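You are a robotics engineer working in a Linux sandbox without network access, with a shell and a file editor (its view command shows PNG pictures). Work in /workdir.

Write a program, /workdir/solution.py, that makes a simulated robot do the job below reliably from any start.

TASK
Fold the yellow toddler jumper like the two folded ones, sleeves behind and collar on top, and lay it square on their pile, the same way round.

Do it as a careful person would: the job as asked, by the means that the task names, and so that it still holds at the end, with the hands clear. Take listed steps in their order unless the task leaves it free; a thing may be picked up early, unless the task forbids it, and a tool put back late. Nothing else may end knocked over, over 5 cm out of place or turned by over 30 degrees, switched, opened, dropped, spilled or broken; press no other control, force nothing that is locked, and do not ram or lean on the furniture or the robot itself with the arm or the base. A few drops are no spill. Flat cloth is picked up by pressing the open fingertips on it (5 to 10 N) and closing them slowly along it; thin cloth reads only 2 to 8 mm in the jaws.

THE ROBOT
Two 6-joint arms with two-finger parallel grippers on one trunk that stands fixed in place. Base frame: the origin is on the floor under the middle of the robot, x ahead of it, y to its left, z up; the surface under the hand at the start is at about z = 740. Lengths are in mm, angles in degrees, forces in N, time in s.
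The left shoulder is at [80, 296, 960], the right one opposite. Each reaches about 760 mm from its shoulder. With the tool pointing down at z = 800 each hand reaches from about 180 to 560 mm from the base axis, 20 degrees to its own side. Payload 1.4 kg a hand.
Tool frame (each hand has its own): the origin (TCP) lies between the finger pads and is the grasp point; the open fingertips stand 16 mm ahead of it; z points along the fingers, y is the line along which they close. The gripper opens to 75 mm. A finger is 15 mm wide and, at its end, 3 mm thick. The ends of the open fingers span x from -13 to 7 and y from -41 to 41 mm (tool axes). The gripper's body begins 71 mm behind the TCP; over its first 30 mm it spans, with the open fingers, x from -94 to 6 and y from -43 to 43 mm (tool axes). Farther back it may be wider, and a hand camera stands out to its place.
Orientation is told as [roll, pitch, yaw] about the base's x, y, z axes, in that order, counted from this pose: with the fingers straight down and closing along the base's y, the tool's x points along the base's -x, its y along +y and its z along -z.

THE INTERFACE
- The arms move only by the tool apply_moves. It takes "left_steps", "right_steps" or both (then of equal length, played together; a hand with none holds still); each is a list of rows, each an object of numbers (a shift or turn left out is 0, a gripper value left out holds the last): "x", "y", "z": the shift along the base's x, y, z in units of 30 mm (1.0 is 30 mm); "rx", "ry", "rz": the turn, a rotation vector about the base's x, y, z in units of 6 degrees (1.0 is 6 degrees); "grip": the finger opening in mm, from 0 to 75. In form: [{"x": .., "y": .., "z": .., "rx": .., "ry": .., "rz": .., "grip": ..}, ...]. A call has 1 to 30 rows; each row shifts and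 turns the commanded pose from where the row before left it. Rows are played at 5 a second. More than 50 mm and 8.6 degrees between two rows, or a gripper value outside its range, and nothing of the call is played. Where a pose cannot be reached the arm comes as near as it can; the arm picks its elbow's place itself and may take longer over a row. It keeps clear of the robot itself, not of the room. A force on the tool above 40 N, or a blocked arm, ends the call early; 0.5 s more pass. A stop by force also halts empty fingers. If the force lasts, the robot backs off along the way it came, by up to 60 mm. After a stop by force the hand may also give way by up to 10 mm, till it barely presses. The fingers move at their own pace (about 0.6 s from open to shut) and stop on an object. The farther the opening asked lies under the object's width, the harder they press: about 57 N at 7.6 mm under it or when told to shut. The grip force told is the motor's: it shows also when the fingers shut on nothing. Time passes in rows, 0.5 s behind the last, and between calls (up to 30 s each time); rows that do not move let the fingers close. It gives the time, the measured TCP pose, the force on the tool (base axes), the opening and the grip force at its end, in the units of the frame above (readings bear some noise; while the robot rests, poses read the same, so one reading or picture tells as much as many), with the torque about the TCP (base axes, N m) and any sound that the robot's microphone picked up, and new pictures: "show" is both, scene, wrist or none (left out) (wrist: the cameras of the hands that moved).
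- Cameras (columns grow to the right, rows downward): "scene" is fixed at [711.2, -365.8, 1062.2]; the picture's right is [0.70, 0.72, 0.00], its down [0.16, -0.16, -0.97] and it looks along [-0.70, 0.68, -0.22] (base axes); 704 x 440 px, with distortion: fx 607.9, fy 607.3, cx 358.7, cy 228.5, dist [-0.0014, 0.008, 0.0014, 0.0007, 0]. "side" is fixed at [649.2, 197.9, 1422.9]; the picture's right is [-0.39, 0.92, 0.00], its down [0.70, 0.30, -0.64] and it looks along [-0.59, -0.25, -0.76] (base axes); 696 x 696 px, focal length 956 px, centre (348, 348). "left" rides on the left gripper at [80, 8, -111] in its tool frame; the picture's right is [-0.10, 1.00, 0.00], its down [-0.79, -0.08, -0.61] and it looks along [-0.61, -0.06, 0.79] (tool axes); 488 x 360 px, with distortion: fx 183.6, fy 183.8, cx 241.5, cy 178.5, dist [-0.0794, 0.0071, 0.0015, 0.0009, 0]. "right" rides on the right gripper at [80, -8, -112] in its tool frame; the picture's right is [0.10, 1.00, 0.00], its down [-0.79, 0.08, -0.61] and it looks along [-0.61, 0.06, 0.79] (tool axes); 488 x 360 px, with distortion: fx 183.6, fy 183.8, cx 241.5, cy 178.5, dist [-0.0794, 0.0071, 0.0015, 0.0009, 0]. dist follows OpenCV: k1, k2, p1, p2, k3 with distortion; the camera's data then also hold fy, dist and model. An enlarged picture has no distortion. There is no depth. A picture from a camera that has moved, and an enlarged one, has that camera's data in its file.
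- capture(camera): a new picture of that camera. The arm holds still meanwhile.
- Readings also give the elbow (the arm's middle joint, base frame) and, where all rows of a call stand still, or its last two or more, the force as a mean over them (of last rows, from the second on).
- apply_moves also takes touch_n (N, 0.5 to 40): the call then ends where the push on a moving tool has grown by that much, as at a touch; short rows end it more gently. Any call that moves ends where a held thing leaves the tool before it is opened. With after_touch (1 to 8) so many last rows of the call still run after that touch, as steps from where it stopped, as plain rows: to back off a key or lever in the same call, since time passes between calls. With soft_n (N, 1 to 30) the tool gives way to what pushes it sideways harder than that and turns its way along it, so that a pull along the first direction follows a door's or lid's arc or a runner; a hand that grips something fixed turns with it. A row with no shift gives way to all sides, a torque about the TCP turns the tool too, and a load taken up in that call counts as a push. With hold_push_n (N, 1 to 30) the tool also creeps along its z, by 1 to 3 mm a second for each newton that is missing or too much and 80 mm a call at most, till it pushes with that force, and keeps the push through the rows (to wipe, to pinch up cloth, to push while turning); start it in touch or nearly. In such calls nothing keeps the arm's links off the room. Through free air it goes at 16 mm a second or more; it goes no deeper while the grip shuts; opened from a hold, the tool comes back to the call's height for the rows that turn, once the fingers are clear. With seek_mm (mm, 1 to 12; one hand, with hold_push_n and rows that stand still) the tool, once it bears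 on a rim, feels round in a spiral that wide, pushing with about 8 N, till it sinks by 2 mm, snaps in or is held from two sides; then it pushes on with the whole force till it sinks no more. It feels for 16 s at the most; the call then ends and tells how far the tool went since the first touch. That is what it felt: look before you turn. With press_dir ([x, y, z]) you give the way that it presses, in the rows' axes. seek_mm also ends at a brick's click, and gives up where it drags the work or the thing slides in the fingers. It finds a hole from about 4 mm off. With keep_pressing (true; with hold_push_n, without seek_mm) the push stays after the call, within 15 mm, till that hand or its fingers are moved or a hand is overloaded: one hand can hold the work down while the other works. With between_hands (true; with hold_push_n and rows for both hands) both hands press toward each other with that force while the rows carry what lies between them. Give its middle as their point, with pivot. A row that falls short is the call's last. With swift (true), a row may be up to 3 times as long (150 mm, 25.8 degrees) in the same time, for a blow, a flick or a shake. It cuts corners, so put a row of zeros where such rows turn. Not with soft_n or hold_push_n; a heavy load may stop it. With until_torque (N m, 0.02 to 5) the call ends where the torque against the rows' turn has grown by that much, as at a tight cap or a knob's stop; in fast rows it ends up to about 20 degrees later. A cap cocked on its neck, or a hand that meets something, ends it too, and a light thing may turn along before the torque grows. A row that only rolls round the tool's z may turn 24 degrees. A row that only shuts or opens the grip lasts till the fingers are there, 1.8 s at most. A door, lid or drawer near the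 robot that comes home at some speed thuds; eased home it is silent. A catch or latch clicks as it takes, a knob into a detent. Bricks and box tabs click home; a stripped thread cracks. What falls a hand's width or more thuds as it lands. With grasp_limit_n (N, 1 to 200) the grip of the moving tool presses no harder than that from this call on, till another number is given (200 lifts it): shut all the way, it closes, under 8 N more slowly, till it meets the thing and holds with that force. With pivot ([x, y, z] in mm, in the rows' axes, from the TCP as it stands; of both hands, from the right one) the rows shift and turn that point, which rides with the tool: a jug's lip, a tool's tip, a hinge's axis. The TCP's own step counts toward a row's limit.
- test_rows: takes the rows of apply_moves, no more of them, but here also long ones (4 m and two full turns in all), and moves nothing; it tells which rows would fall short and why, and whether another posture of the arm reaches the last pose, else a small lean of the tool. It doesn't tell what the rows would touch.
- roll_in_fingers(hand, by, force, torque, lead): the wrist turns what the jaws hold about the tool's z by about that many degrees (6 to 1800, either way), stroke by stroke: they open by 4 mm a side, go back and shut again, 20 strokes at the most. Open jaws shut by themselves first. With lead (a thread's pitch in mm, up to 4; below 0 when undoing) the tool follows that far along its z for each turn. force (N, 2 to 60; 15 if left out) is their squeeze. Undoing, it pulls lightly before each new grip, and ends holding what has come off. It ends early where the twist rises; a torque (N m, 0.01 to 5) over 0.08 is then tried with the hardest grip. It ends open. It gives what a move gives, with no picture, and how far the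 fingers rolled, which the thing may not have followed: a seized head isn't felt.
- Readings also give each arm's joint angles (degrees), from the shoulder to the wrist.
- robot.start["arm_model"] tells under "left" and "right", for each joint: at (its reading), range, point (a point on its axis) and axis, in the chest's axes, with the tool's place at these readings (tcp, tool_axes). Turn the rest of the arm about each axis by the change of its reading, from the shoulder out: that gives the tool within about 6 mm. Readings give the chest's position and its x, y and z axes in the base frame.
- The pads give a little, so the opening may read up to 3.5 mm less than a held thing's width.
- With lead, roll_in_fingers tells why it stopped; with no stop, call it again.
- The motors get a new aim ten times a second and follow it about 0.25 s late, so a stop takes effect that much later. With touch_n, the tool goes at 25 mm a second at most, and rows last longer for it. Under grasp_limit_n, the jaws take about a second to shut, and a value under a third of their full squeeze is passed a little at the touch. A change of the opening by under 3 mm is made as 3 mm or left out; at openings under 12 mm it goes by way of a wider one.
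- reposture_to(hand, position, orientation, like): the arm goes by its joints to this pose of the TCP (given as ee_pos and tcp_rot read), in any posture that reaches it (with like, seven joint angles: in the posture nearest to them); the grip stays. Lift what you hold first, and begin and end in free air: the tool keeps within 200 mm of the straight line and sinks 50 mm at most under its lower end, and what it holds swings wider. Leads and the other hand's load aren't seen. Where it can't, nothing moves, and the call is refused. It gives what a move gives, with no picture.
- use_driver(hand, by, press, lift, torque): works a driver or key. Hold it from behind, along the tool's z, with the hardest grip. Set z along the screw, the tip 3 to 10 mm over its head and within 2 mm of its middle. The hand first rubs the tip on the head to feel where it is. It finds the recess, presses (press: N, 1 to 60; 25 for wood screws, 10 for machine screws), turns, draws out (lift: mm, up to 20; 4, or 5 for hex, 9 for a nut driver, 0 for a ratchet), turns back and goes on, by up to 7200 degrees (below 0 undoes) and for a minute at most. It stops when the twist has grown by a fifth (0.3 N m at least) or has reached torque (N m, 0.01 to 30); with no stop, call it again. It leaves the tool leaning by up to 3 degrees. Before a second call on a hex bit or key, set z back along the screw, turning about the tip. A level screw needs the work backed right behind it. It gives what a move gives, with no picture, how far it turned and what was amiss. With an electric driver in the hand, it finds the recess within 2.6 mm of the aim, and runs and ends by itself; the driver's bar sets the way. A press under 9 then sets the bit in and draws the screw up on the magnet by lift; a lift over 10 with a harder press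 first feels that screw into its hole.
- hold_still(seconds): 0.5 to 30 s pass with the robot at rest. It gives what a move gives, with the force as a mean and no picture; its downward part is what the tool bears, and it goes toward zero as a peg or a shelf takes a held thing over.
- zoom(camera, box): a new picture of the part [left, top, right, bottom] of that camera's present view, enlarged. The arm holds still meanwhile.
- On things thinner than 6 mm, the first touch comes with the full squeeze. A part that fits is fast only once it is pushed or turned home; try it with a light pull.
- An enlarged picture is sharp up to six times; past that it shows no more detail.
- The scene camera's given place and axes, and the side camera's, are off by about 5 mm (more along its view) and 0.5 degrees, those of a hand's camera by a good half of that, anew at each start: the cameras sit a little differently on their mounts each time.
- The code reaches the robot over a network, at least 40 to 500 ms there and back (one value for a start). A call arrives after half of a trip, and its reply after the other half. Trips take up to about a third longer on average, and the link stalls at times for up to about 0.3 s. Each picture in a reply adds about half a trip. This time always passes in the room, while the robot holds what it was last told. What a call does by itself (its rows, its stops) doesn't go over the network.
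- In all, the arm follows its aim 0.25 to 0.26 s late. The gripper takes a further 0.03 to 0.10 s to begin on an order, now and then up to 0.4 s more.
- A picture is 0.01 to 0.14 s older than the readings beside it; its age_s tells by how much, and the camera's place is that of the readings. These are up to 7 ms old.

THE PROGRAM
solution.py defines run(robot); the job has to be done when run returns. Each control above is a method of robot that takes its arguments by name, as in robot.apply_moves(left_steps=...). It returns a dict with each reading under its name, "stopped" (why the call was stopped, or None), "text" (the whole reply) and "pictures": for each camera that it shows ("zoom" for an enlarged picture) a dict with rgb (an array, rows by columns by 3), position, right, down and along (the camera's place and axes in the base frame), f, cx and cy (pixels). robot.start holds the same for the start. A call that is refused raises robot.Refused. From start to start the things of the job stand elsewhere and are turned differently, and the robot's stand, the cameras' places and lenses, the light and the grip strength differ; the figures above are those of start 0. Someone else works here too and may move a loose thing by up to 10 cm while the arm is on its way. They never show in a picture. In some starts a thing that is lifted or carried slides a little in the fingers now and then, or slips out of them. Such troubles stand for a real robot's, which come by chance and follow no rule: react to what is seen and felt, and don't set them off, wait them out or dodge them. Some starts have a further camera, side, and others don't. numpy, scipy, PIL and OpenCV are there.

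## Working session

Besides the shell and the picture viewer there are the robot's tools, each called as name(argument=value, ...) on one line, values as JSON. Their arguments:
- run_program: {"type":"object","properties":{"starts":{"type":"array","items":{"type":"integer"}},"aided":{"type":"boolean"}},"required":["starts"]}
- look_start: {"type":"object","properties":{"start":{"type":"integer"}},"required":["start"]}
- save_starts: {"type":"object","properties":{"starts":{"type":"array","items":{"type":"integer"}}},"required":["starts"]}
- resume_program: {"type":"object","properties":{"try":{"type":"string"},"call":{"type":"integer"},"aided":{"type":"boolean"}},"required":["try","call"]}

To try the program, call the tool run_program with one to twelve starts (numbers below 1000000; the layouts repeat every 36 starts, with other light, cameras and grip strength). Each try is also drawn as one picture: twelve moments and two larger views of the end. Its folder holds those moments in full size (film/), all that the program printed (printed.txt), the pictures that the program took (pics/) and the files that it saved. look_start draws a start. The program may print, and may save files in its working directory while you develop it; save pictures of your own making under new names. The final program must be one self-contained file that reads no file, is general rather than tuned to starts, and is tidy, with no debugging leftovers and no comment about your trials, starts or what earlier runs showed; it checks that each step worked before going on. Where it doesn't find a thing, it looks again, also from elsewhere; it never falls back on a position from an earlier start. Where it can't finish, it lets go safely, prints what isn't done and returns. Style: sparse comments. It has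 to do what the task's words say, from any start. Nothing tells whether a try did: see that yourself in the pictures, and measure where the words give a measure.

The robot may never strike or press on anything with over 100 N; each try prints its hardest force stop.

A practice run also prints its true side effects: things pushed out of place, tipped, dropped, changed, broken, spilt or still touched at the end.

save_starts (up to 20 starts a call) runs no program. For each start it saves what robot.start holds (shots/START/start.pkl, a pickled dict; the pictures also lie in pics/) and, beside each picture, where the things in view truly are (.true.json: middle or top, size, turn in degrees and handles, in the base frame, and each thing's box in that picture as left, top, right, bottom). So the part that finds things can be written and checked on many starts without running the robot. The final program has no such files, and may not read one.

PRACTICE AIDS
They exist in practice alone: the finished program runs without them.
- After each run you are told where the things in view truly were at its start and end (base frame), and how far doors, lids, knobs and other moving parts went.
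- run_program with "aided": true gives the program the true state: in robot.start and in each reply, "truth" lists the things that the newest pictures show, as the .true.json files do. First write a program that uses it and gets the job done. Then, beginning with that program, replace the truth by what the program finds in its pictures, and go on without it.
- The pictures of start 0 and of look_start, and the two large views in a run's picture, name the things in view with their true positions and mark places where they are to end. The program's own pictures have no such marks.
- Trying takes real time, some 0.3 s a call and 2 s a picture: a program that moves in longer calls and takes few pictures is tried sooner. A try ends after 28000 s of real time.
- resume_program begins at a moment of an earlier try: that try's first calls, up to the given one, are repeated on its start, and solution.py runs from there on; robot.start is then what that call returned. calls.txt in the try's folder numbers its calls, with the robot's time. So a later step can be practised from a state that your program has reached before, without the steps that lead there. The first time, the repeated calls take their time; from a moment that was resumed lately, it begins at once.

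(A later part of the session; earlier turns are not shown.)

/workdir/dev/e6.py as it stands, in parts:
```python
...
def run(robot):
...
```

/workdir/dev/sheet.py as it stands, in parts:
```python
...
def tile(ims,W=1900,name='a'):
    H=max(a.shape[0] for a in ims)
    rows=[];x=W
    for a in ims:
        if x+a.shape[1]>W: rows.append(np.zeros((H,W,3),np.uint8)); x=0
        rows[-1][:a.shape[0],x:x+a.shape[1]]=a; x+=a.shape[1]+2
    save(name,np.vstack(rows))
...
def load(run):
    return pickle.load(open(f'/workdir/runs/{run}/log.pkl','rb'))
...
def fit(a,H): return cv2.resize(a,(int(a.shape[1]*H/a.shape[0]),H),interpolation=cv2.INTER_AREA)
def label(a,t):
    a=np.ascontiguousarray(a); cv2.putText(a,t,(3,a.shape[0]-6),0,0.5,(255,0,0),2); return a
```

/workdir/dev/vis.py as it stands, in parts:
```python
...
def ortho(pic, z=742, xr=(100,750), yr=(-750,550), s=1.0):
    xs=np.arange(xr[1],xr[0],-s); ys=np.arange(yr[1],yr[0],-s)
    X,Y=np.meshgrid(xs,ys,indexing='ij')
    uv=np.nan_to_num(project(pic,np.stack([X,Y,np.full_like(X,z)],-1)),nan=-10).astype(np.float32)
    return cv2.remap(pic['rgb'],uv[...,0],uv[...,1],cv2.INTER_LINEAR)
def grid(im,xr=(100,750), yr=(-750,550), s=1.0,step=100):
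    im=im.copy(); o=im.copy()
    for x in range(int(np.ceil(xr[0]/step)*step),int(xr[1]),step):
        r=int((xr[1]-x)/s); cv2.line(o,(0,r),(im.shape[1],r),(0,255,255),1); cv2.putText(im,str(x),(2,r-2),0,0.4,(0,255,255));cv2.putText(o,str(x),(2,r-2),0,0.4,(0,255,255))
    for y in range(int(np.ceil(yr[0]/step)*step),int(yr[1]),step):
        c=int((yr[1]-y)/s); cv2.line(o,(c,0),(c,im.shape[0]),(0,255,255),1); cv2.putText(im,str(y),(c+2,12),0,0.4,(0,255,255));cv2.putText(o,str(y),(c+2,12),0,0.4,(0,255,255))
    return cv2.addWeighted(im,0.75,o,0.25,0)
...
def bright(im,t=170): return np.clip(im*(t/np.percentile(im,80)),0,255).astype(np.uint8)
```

View /workdir/v/a.png

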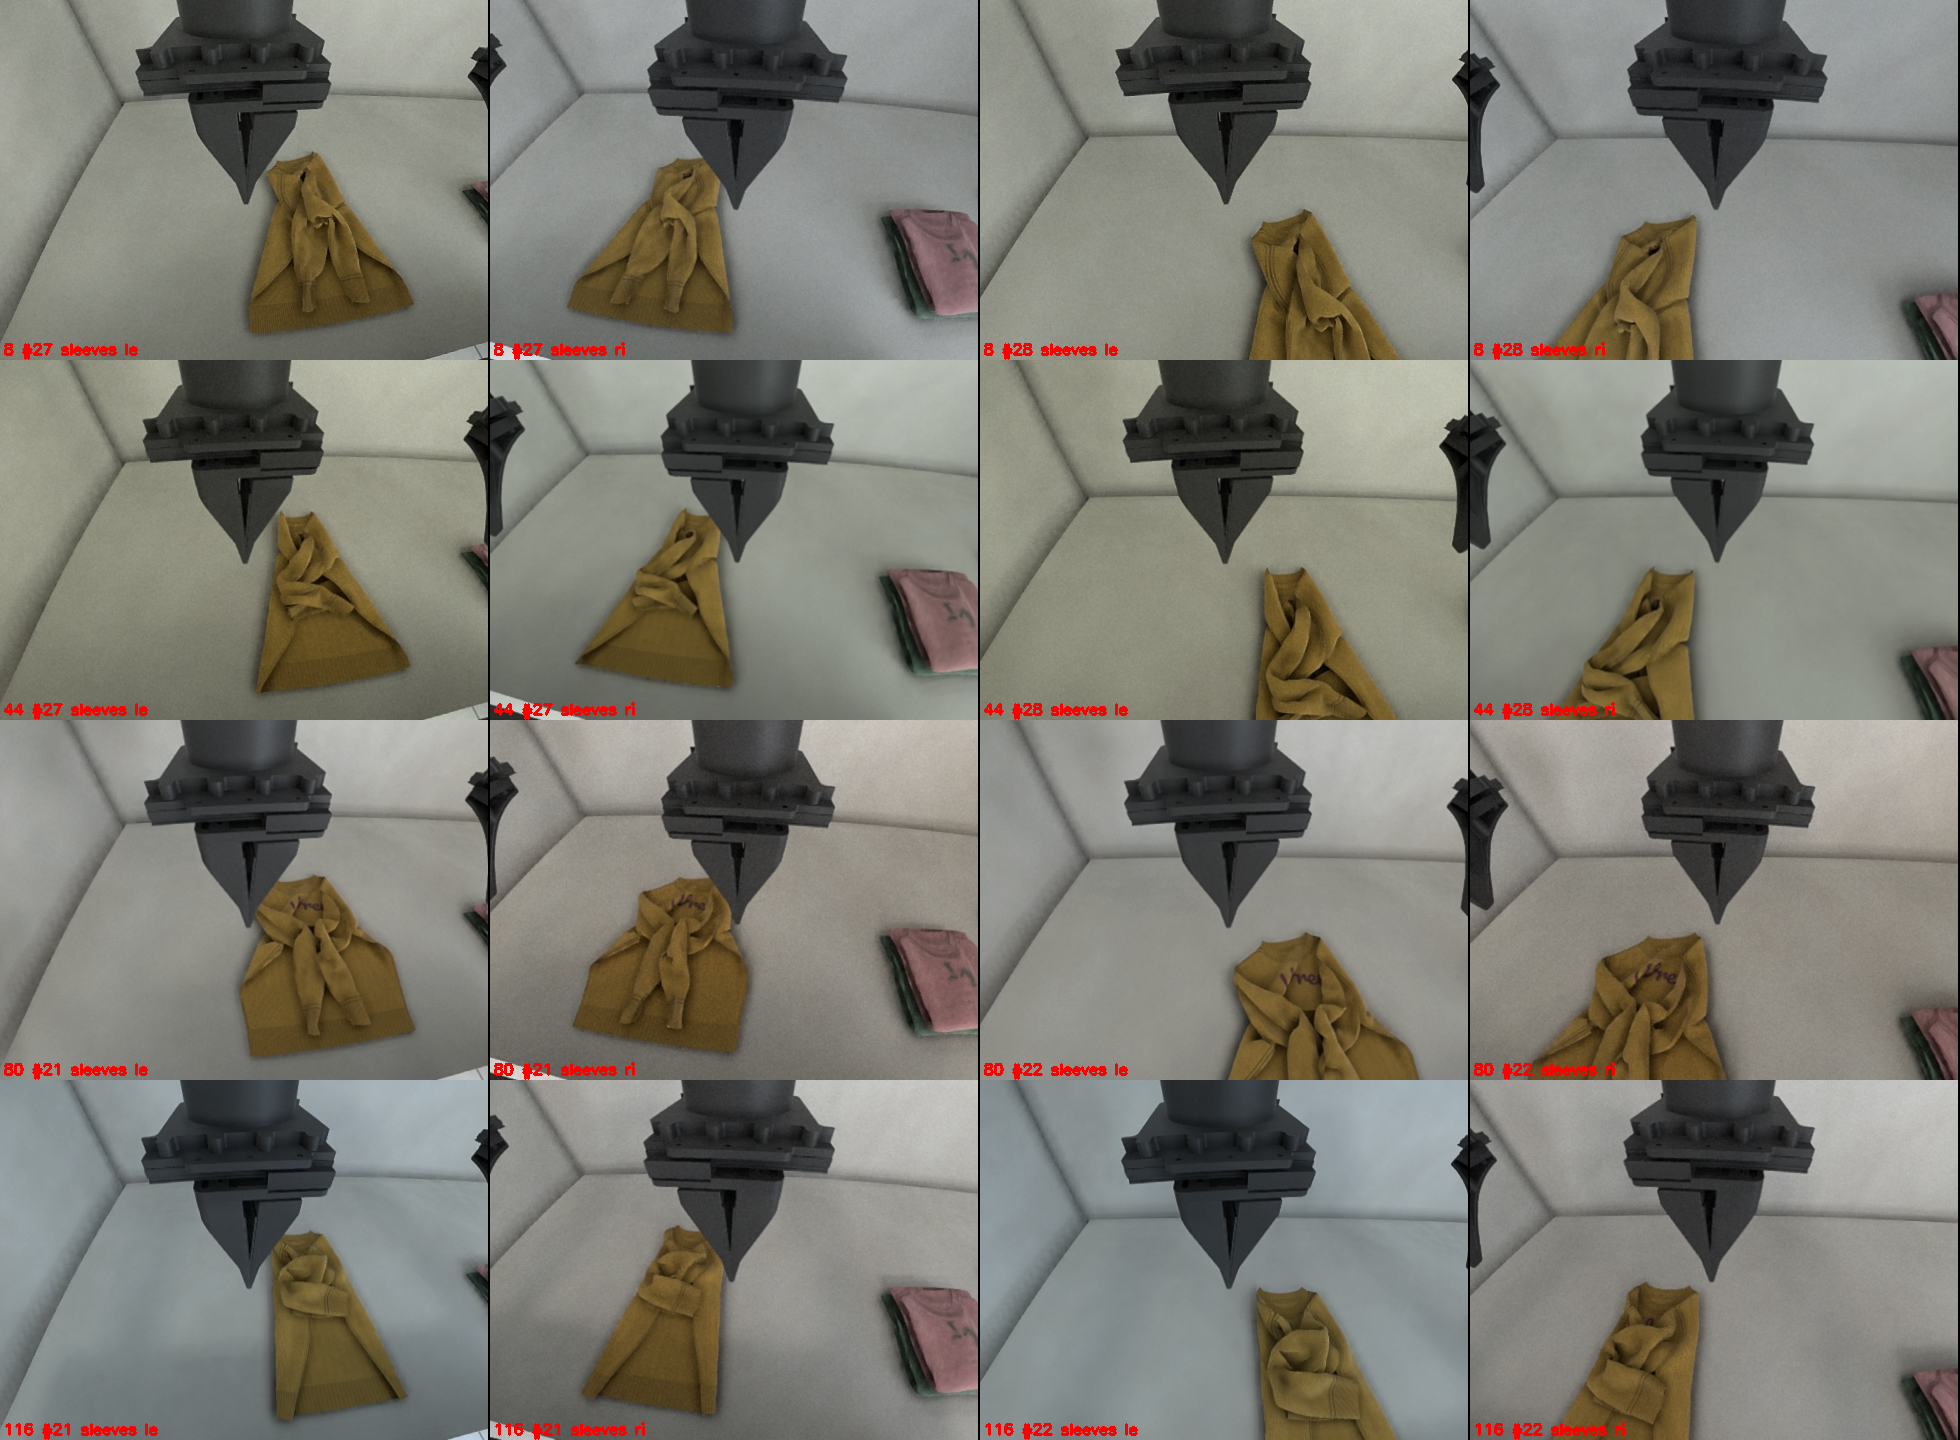

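```bash
cd /workdir/dev; cat > tops.py <<'E'
import sys
from sheet import *
def gmask(hand):
    m=np.ones((360,488),np.uint8)
    p=np.array([(243,144),(232,144),(182,225),(180,248),(125,262),(125,310),(165,335),(165,360),(320,360),(335,300),(335,240),(300,240),(292,215)])
    if hand=='left': p[:,0]=478-p[:,0]
    cv2.fillPoly(m,[p],0); return cv2.erode(m,np.ones((7,7)))
def mosaic(views,z,xr,yr,s):
    xs=np.arange(xr[1],xr[0],-s); ys=np.arange(yr[1],yr[0],-s)
    X,Y=np.meshgrid(xs,ys,indexing='ij'); P=np.stack([X,Y,np.full_like(X,z)],-1)
    best=np.zeros(X.shape); out=np.zeros(X.shape+(3,),np.uint8)
    for h,pic in views:
        o=ortho(dict(pic,rgb=np.dstack([bright(pic['rgb'],150),gmask(h)*255])),z,xr,yr,s)
        w=(o[...,3]>250)/np.linalg.norm(P-pic['position'],axis=-1)
        k=w>best; out[k]=o[...,:3][k]; best=np.maximum(best,w)
    return out
def top(run,tag,z=748,xr=(170,680),yr=(-230,230),s=1.0,hands=('left','right'),nth=None):
    v=[(h,r['pictures'][h]) for t,r,c in load(run)[1] if t==tag for h in hands if h in r.get('pictures',{})]
    if nth is not None: v=v[nth]
    if not v: return None
    return label(grid(mosaic(v,z,xr,yr,s),xr,yr,s,100),run[9:]+' '+tag)
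if __name__=='__main__':
    n,starts,tags=sys.argv[1],sys.argv[2].split(','),sys.argv[3].split(',')
    w=int(sys.argv[4]) if len(sys.argv)>4 else 230; s=float(sys.argv[5]) if len(sys.argv)>5 else 1.0
    yc=int(sys.argv[6]) if len(sys.argv)>6 else 0
    ims=[top(f'{n}_start{st}',t,z=765 if t=='halved' else 748,yr=(yc-w,yc+w),s=s) for t in tags for st in starts]
    tile([i for i in ims if i is not None],1980)
E
python3 tops.py 010 8,44,116,152,188,224 sleeves,corners,halved 195 1.2
```

```text
(no output)
```

View /workdir/v/a.png

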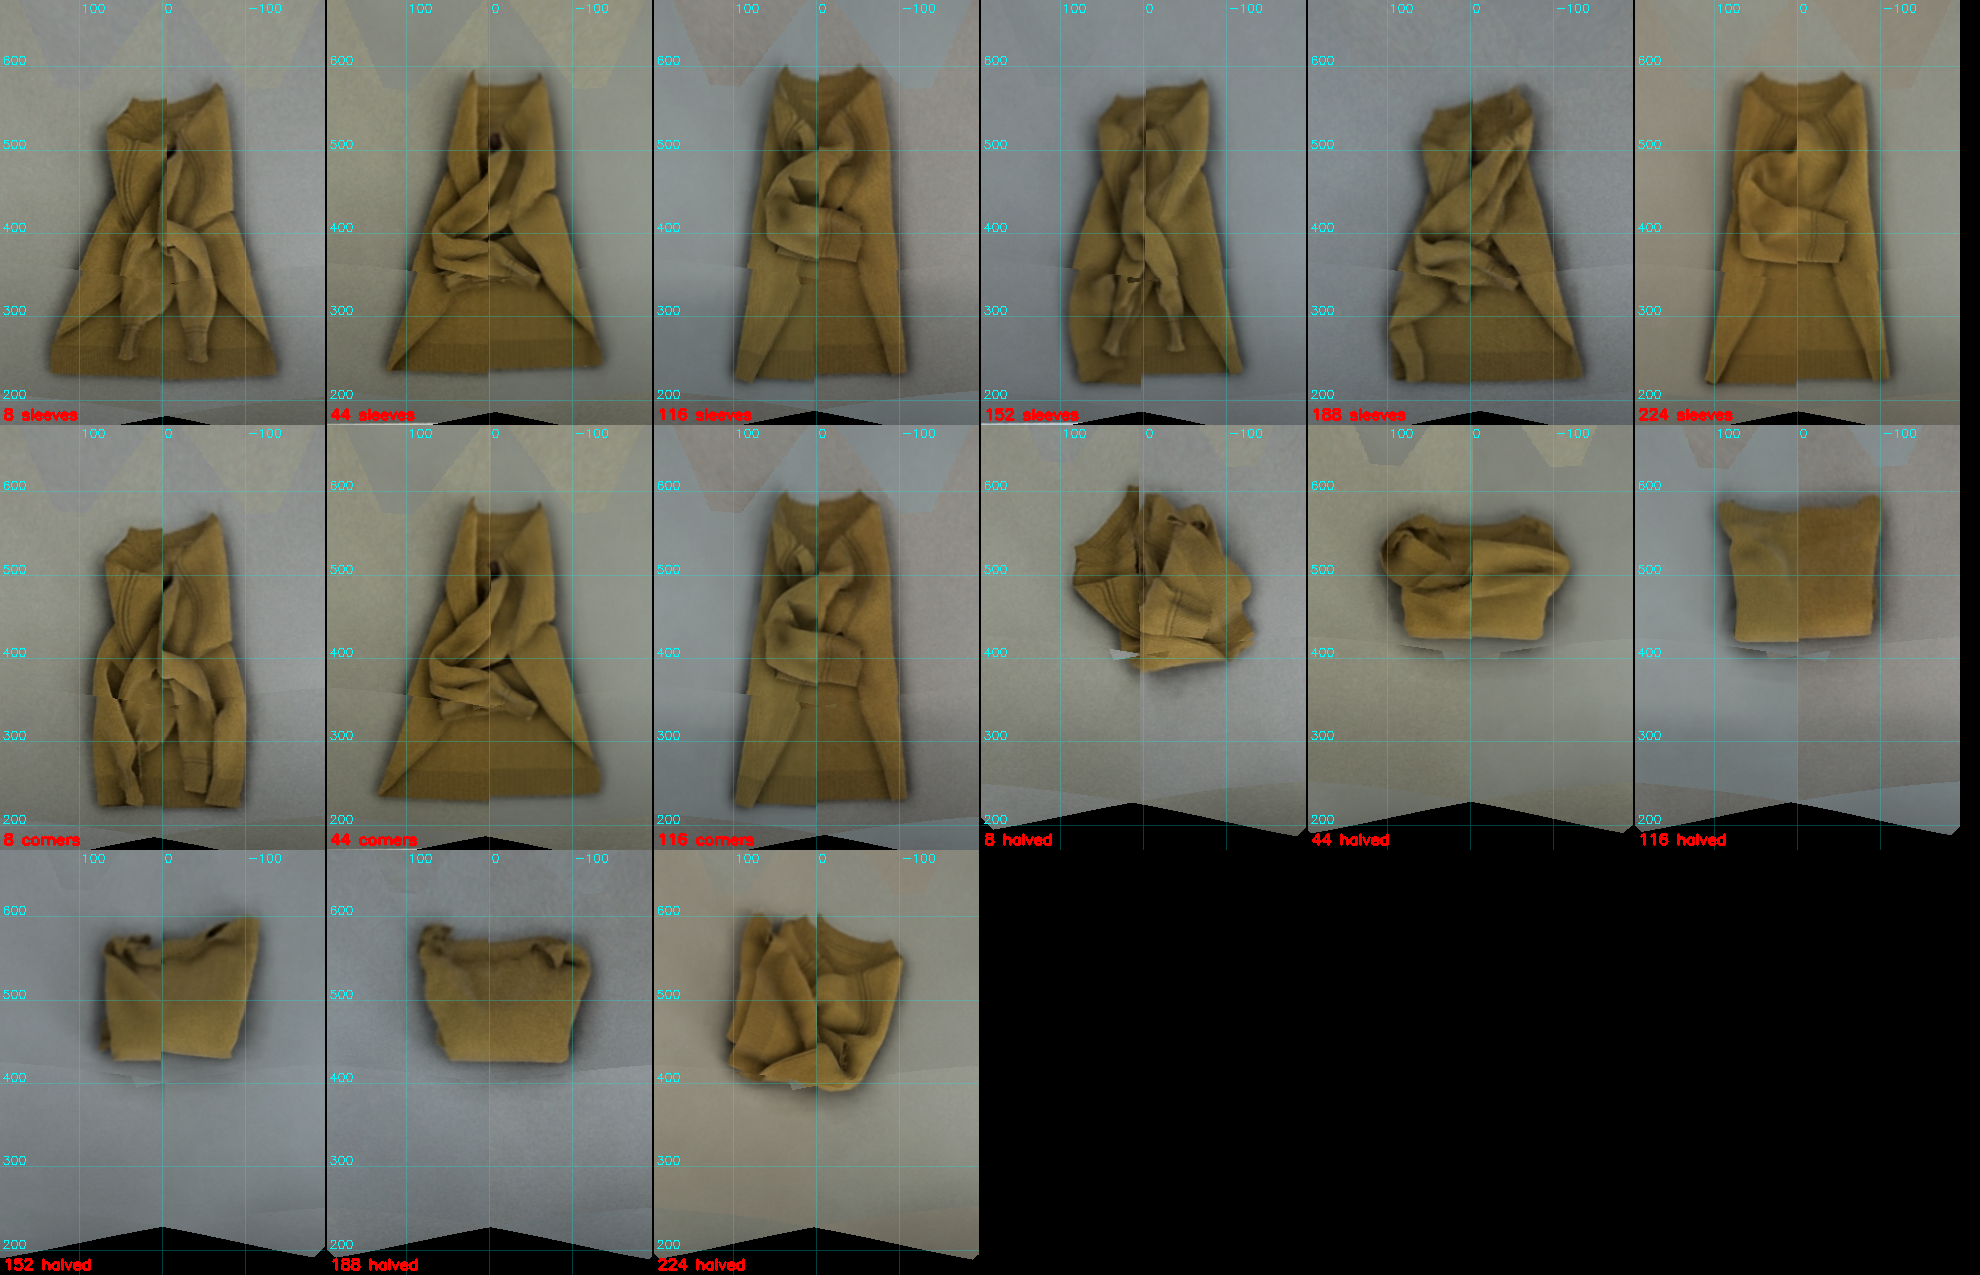

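```bash
cd /workdir/dev; python3 tops.py 010 260,296,332,368,404 flipped 235 1.2; cp ../v/a.png ../v/m.png; python3 - <<'E'
from sheet import *
import glob
ims=[]
for s in (116,152,188,44):
    f=sorted(glob.glob(f'/workdir/runs/010_start{s}/film/*.png'))[-1]
    ims.append(label(fit(bright(cv2.imread(f)[...,::-1],150),300),str(s)))
for s in (296,332,368):
    for t,r,c in load(f'010_start{s}')[1]:
        if t in('hang','laid') and 'scene' in r.get('pictures',{}): ims.append(label(fit(bright(r['pictures']['scene']['rgb'],150),300),f'{s} {t}'))
tile(ims,1980)
a=cv2.imread('/workdir/v/a.png');m=cv2.imread('/workdir/v/m.png');cv2.imwrite('/workdir/v/a.png',np.vstack([m,a]))
E
grep -A2 "carry" ../runs/010_start116/log.txt | cut -c1-200 | tail -8;  grep -A2 "half " ../runs/010_start224/log.txt | cut -c1-200 | sed -n 4,16p
```

```text
#57 carry apply_moves t=120.4 real 844 
    l 11 tip [331.2 327.9 914.3] [0.0, 0.2, 0.0] err [ 1.2 -2.1 -0.7] F [1.2, -0.5, 0.6] w 74.9 0.0
    r 11 tip [394.2  10.1 872.1] [39.8, -0.2, -70.0] err [ 2.2  0.3 -2. ] F [-0.3, -0.6, 0.5] w 74.9 0.0
#58 carry apply_moves t=121.8 real 846 
    r 3 tip [403.1   8.  793.2] [55.2, 0.4, -70.4] err [2.9 0.7 2.5] F [1.5, -0.2, 0.4] w 74.9 0.0
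#59 carry apply_moves t=124.5 real 850 stopped in row 9 (right hand): the force on the tool passed its limit at 40 N (the readings are from after the stop); the commanded pose is now the measured one
    r 10 tip [413.9  12.4 780.3] [54.9, 1.4, -68.0] err [-21.8  16.5  32.8] F [0.5, -0.2, -0.5] w 74.9 0.0
    | stops so far: 1, the hardest at 40 N
#42 half apply_moves t=80.8 real 630 
    l 3 tip [245.5  59.  778. ] [0.3, -32.9, -87.7] err [-0.5 -3.   3. ] F [-0.1, -0.7, 1.3] w 39.9 0.1
    r 3 tip [248.5 -63.1 776.1] [0.0, -33.0, 87.5] err [ 2.5 -1.1  1.1] F [-1.3, -0.7, 0.1] w 39.9 0.0
#43 half apply_moves t=82.8 real 645 
    l 6 tip [244.9  60.7 749.9] [-0.6, -32.7, -87.9] err [ 12.3 -19.9  13. ] F [-0.9, 0.3, 7.8] w 39.9 0.2
    r 6 tip [245.9 -64.2 750.4] [0.4, -32.2, 87.8] err [13.3 16.5 13.5] F [-0.1, 0.7, 4.7] w 39.9 0.1
#44 half apply_moves t=90.8 real 736 
    l 7 tip [245.8  62.9 748.9] [-0.1, -32.4, -88.1] err [ 13.4 -18.2  12.3] F [0.1, 0.2, 6.8] w 2.4 55.2
    r 7 tip [247.9 -63.8 749.8] [-0.3, -32.4, 88.0] err [15.5 17.3 13.2] F [0.2, 0.8, 4.4] w 0.0 26.5
#45 half apply_moves t=92.5 real 753 
    l 4 tip [243.9  61.7 765.3] [-0.2, -33.1, -88.3] err [-2.1 -0.3 -2. ] F [-0.2, -0.2, -1.3] w 2.4 54.9
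    r 4 tip [246.4 -63.2 767.8] [0.2, -32.7, 88.1] err [ 0.4 -1.2  0.4] F [0.3, -0.1, -0.5] w 0.0 27.0
#46 half apply_moves t=97.7 real 837 
```

View /workdir/v/a.png

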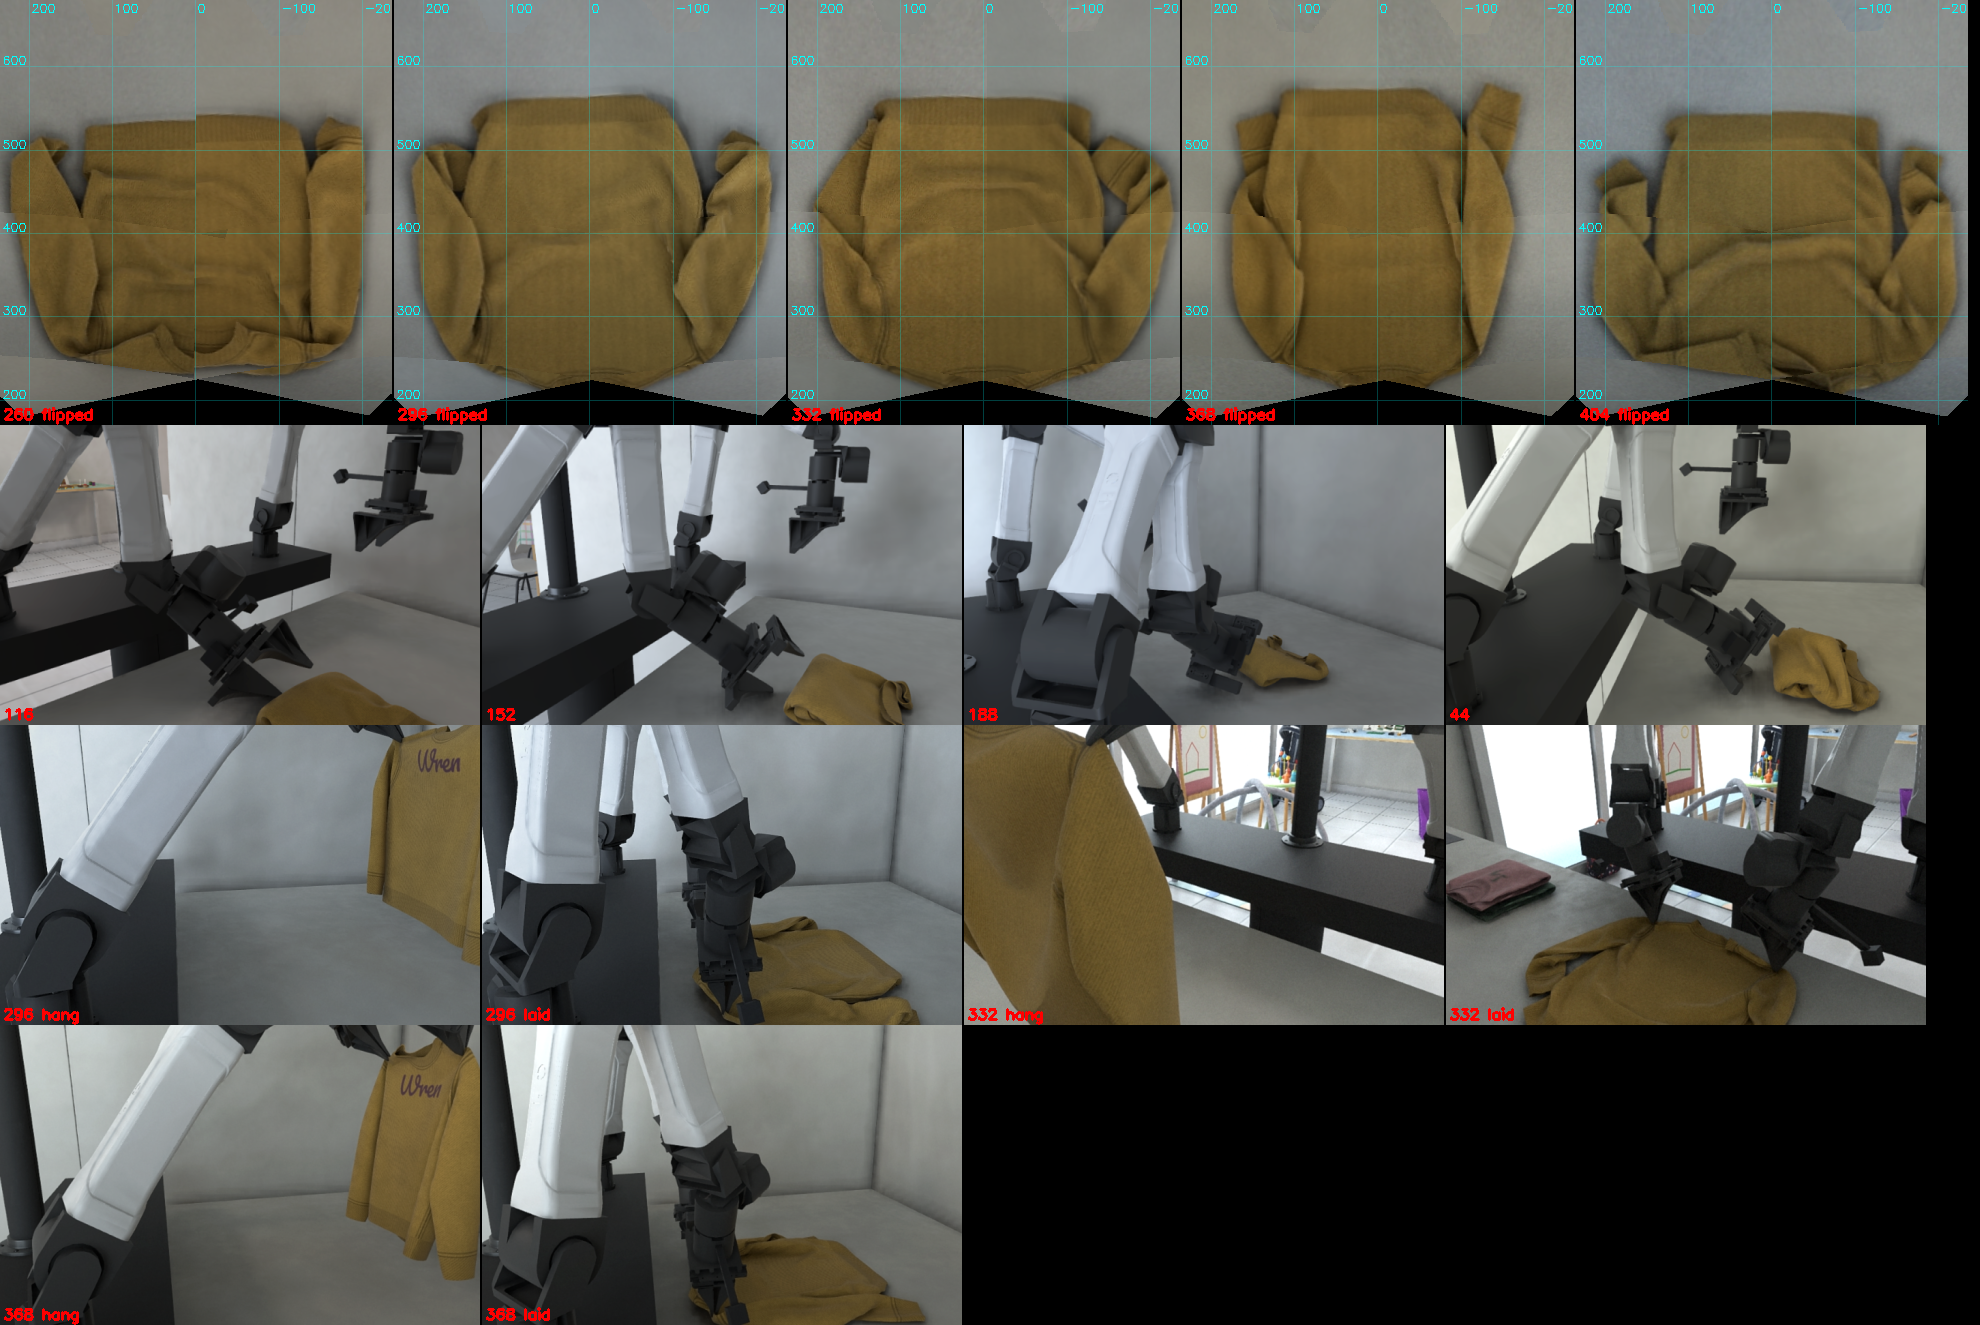

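```bash
cd /workdir/dev; python3 - <<'E'
from sheet import *
for s in (116,152,188):
    for t,r,c in load(f'010_start{s}')[1]:
        if t in ('halved','sleeves') and r.get('truth'):
            print(s,t,[{k:x[k] for k in ('top_z','corners')} for x in r['truth'] if 'top_z' in x] if isinstance(r['truth'],list) else r['truth']); 
E
grep -B0 "^#" ../runs/010_start116/log.txt | cut -c1-70 | head -24; grep "close\|press" ../runs/009_start188/log.txt; grep -A2 "^#4 \|^#5 " ../runs/010_start116/log.txt | cut -c1-200
```

```text
116 sleeves [{'top_z': 789.0, 'corners': [[229.0, -106.0, 752.0], [583.0, -71.0, 745.0], [600.0, 44.0, 751.0], [228.0, 99.0, 754.0]]}]
116 sleeves [{'top_z': 789.0, 'corners': [[229.0, -106.0, 752.0], [583.0, -71.0, 745.0], [600.0, 44.0, 751.0], [228.0, 99.0, 754.0]]}]
116 sleeves [{'top_z': 789.0, 'corners': [[229.0, -106.0, 752.0], [583.0, -71.0, 745.0], [600.0, 44.0, 751.0], [228.0, 99.0, 754.0]]}]
116 sleeves [{'top_z': 789.0, 'corners': [[229.0, -106.0, 752.0], [583.0, -71.0, 745.0], [600.0, 44.0, 751.0], [228.0, 99.0, 754.0]]}]
116 halved [{'top_z': 793.0, 'corners': [[427.0, -86.0, 752.0], [593.0, -99.0, 751.0], [590.0, 98.0, 751.0], [423.0, 77.0, 767.0]]}]
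116 halved [{'top_z': 793.0, 'corners': [[427.0, -86.0, 752.0], [593.0, -99.0, 751.0], [590.0, 98.0, 751.0], [423.0, 77.0, 767.0]]}]
116 halved [{'top_z': 793.0, 'corners': [[427.0, -86.0, 752.0], [593.0, -99.0, 751.0], [590.0, 98.0, 751.0], [423.0, 77.0, 767.0]]}]
116 halved [{'top_z': 793.0, 'corners': [[427.0, -86.0, 752.0], [593.0, -99.0, 751.0], [590.0, 98.0, 751.0], [423.0, 77.0, 767.0]]}]
152 sleeves [{'top_z': 793.0, 'corners': [[225.0, -113.0, 747.0], [580.0, -66.0, 744.0], [570.0, 37.0, 742.0], [222.0, 76.0, 742.0]]}]
152 sleeves [{'top_z': 793.0, 'corners': [[225.0, -113.0, 747.0], [580.0, -66.0, 744.0], [570.0, 37.0, 742.0], [222.0, 76.0, 742.0]]}]
152 sleeves [{'top_z': 793.0, 'corners': [[225.0, -113.0, 747.0], [580.0, -66.0, 744.0], [570.0, 37.0, 742.0], [222.0, 76.0, 742.0]]}]
152 sleeves [{'top_z': 793.0, 'corners': [[225.0, -113.0, 747.0], [580.0, -66.0, 744.0], [570.0, 37.0, 742.0], [222.0, 76.0, 742.0]]}]
152 halved [{'top_z': 802.0, 'corners': [[593.0, -112.0, 752.0], [576.0, 64.0, 763.0], [441.0, 75.0, 750.0], [421.0, -77.0, 758.0]]}]
152 halved [{'top_z': 802.0, 'corners': [[593.0, -112.0, 752.0], [576.0, 64.0, 763.0], [441.0, 75.0, 750.0], [421.0, -77.0, 758.0]]}]
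152 halved [{'top_z': 802.0, 'corners': [[593.0, -112.0, 752.0], [576.0, 64.0, 763.0], [441.0, 75.0, 750.0], [421.0, -77.0, 758.0]]}]
152 halved [{'top_z': 802.0, 'corners': [[593.0, -112.0, 752.0], [576.0, 64.0, 763.0], [441.0, 75.0, 750.0], [421.0, -77.0, 758.0]]}]
188 sleeves [{'top_z': 782.0, 'corners': [[222.0, -129.0, 752.0], [575.0, -54.0, 749.0], [548.0, 46.0, 742.0], [222.0, 92.0, 746.0]]}]
188 sleeves [{'top_z': 782.0, 'corners': [[222.0, -129.0, 752.0], [575.0, -54.0, 749.0], [548.0, 46.0, 742.0], [222.0, 92.0, 746.0]]}]
188 sleeves [{'top_z': 782.0, 'corners': [[222.0, -129.0, 752.0], [575.0, -54.0, 749.0], [548.0, 46.0, 742.0], [222.0, 92.0, 746.0]]}]
188 sleeves [{'top_z': 782.0, 'corners': [[222.0, -129.0, 752.0], [575.0, -54.0, 749.0], [548.0, 46.0, 742.0], [222.0, 92.0, 746.0]]}]
188 halved [{'top_z': 799.0, 'corners': [[558.0, -113.0, 749.0], [588.0, 81.0, 753.0], [424.0, 48.0, 768.0], [421.0, -80.0, 757.0]]}]
188 halved [{'top_z': 799.0, 'corners': [[558.0, -113.0, 749.0], [588.0, 81.0, 753.0], [424.0, 48.0, 768.0], [421.0, -80.0, 757.0]]}]
188 halved [{'top_z': 799.0, 'corners': [[558.0, -113.0, 749.0], [588.0, 81.0, 753.0], [424.0, 48.0, 768.0], [421.0, -80.0, 757.0]]}]
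188 halved [{'top_z': 799.0, 'corners': [[558.0, -113.0, 749.0], [588.0, 81.0, 753.0], [424.0, 48.0, 768.0], [421.0, -80.0, 757.0]]}]
#1 sleeve apply_moves t=1.9 real 2 
--
#2 sleeve apply_moves t=3.4 real 3 
--
#3 sleeve apply_moves t=5.4 real 25 
--
#4 sleeve apply_moves t=13.1 real 190 
--
#5 sleeve apply_moves t=14.7 real 216 
--
#6 sleeve apply_moves t=19.0 real 276 
--
#7 sleeve apply_moves t=20.4 real 295 
--
#8 sleeve apply_moves t=21.8 real 314 
--
#9 sleeve capture t=None real 319 
#10 sleeve capture t=None real 324 
#11 sleeve apply_moves t=25.7 real 328 
--
#12 sleeve apply_moves t=27.1 real 329 
--
#13 sleeve apply_moves t=29.2 real 338 
--
#14 press t=31.2 real 78 
#15 close t=34.6 real 140 
#4 sleeve apply_moves t=13.1 real 190 
    l 7 tip [423.8 255.3 740.9] [-0.1, -0.3, 0.0] err [ 5.3 -0.7 10. ] F [1.1, 0.8, 5.7] w 3.5 10.5
#5 sleeve apply_moves t=14.7 real 216 
    l 4 tip [422.5 255.1 757.5] [-0.1, 0.2, -0.1] err [-0.5  0.1 -3.5] F [0.5, -0.7, 0.0] w 3.5 10.7
#6 sleeve apply_moves t=19.0 real 276 
```

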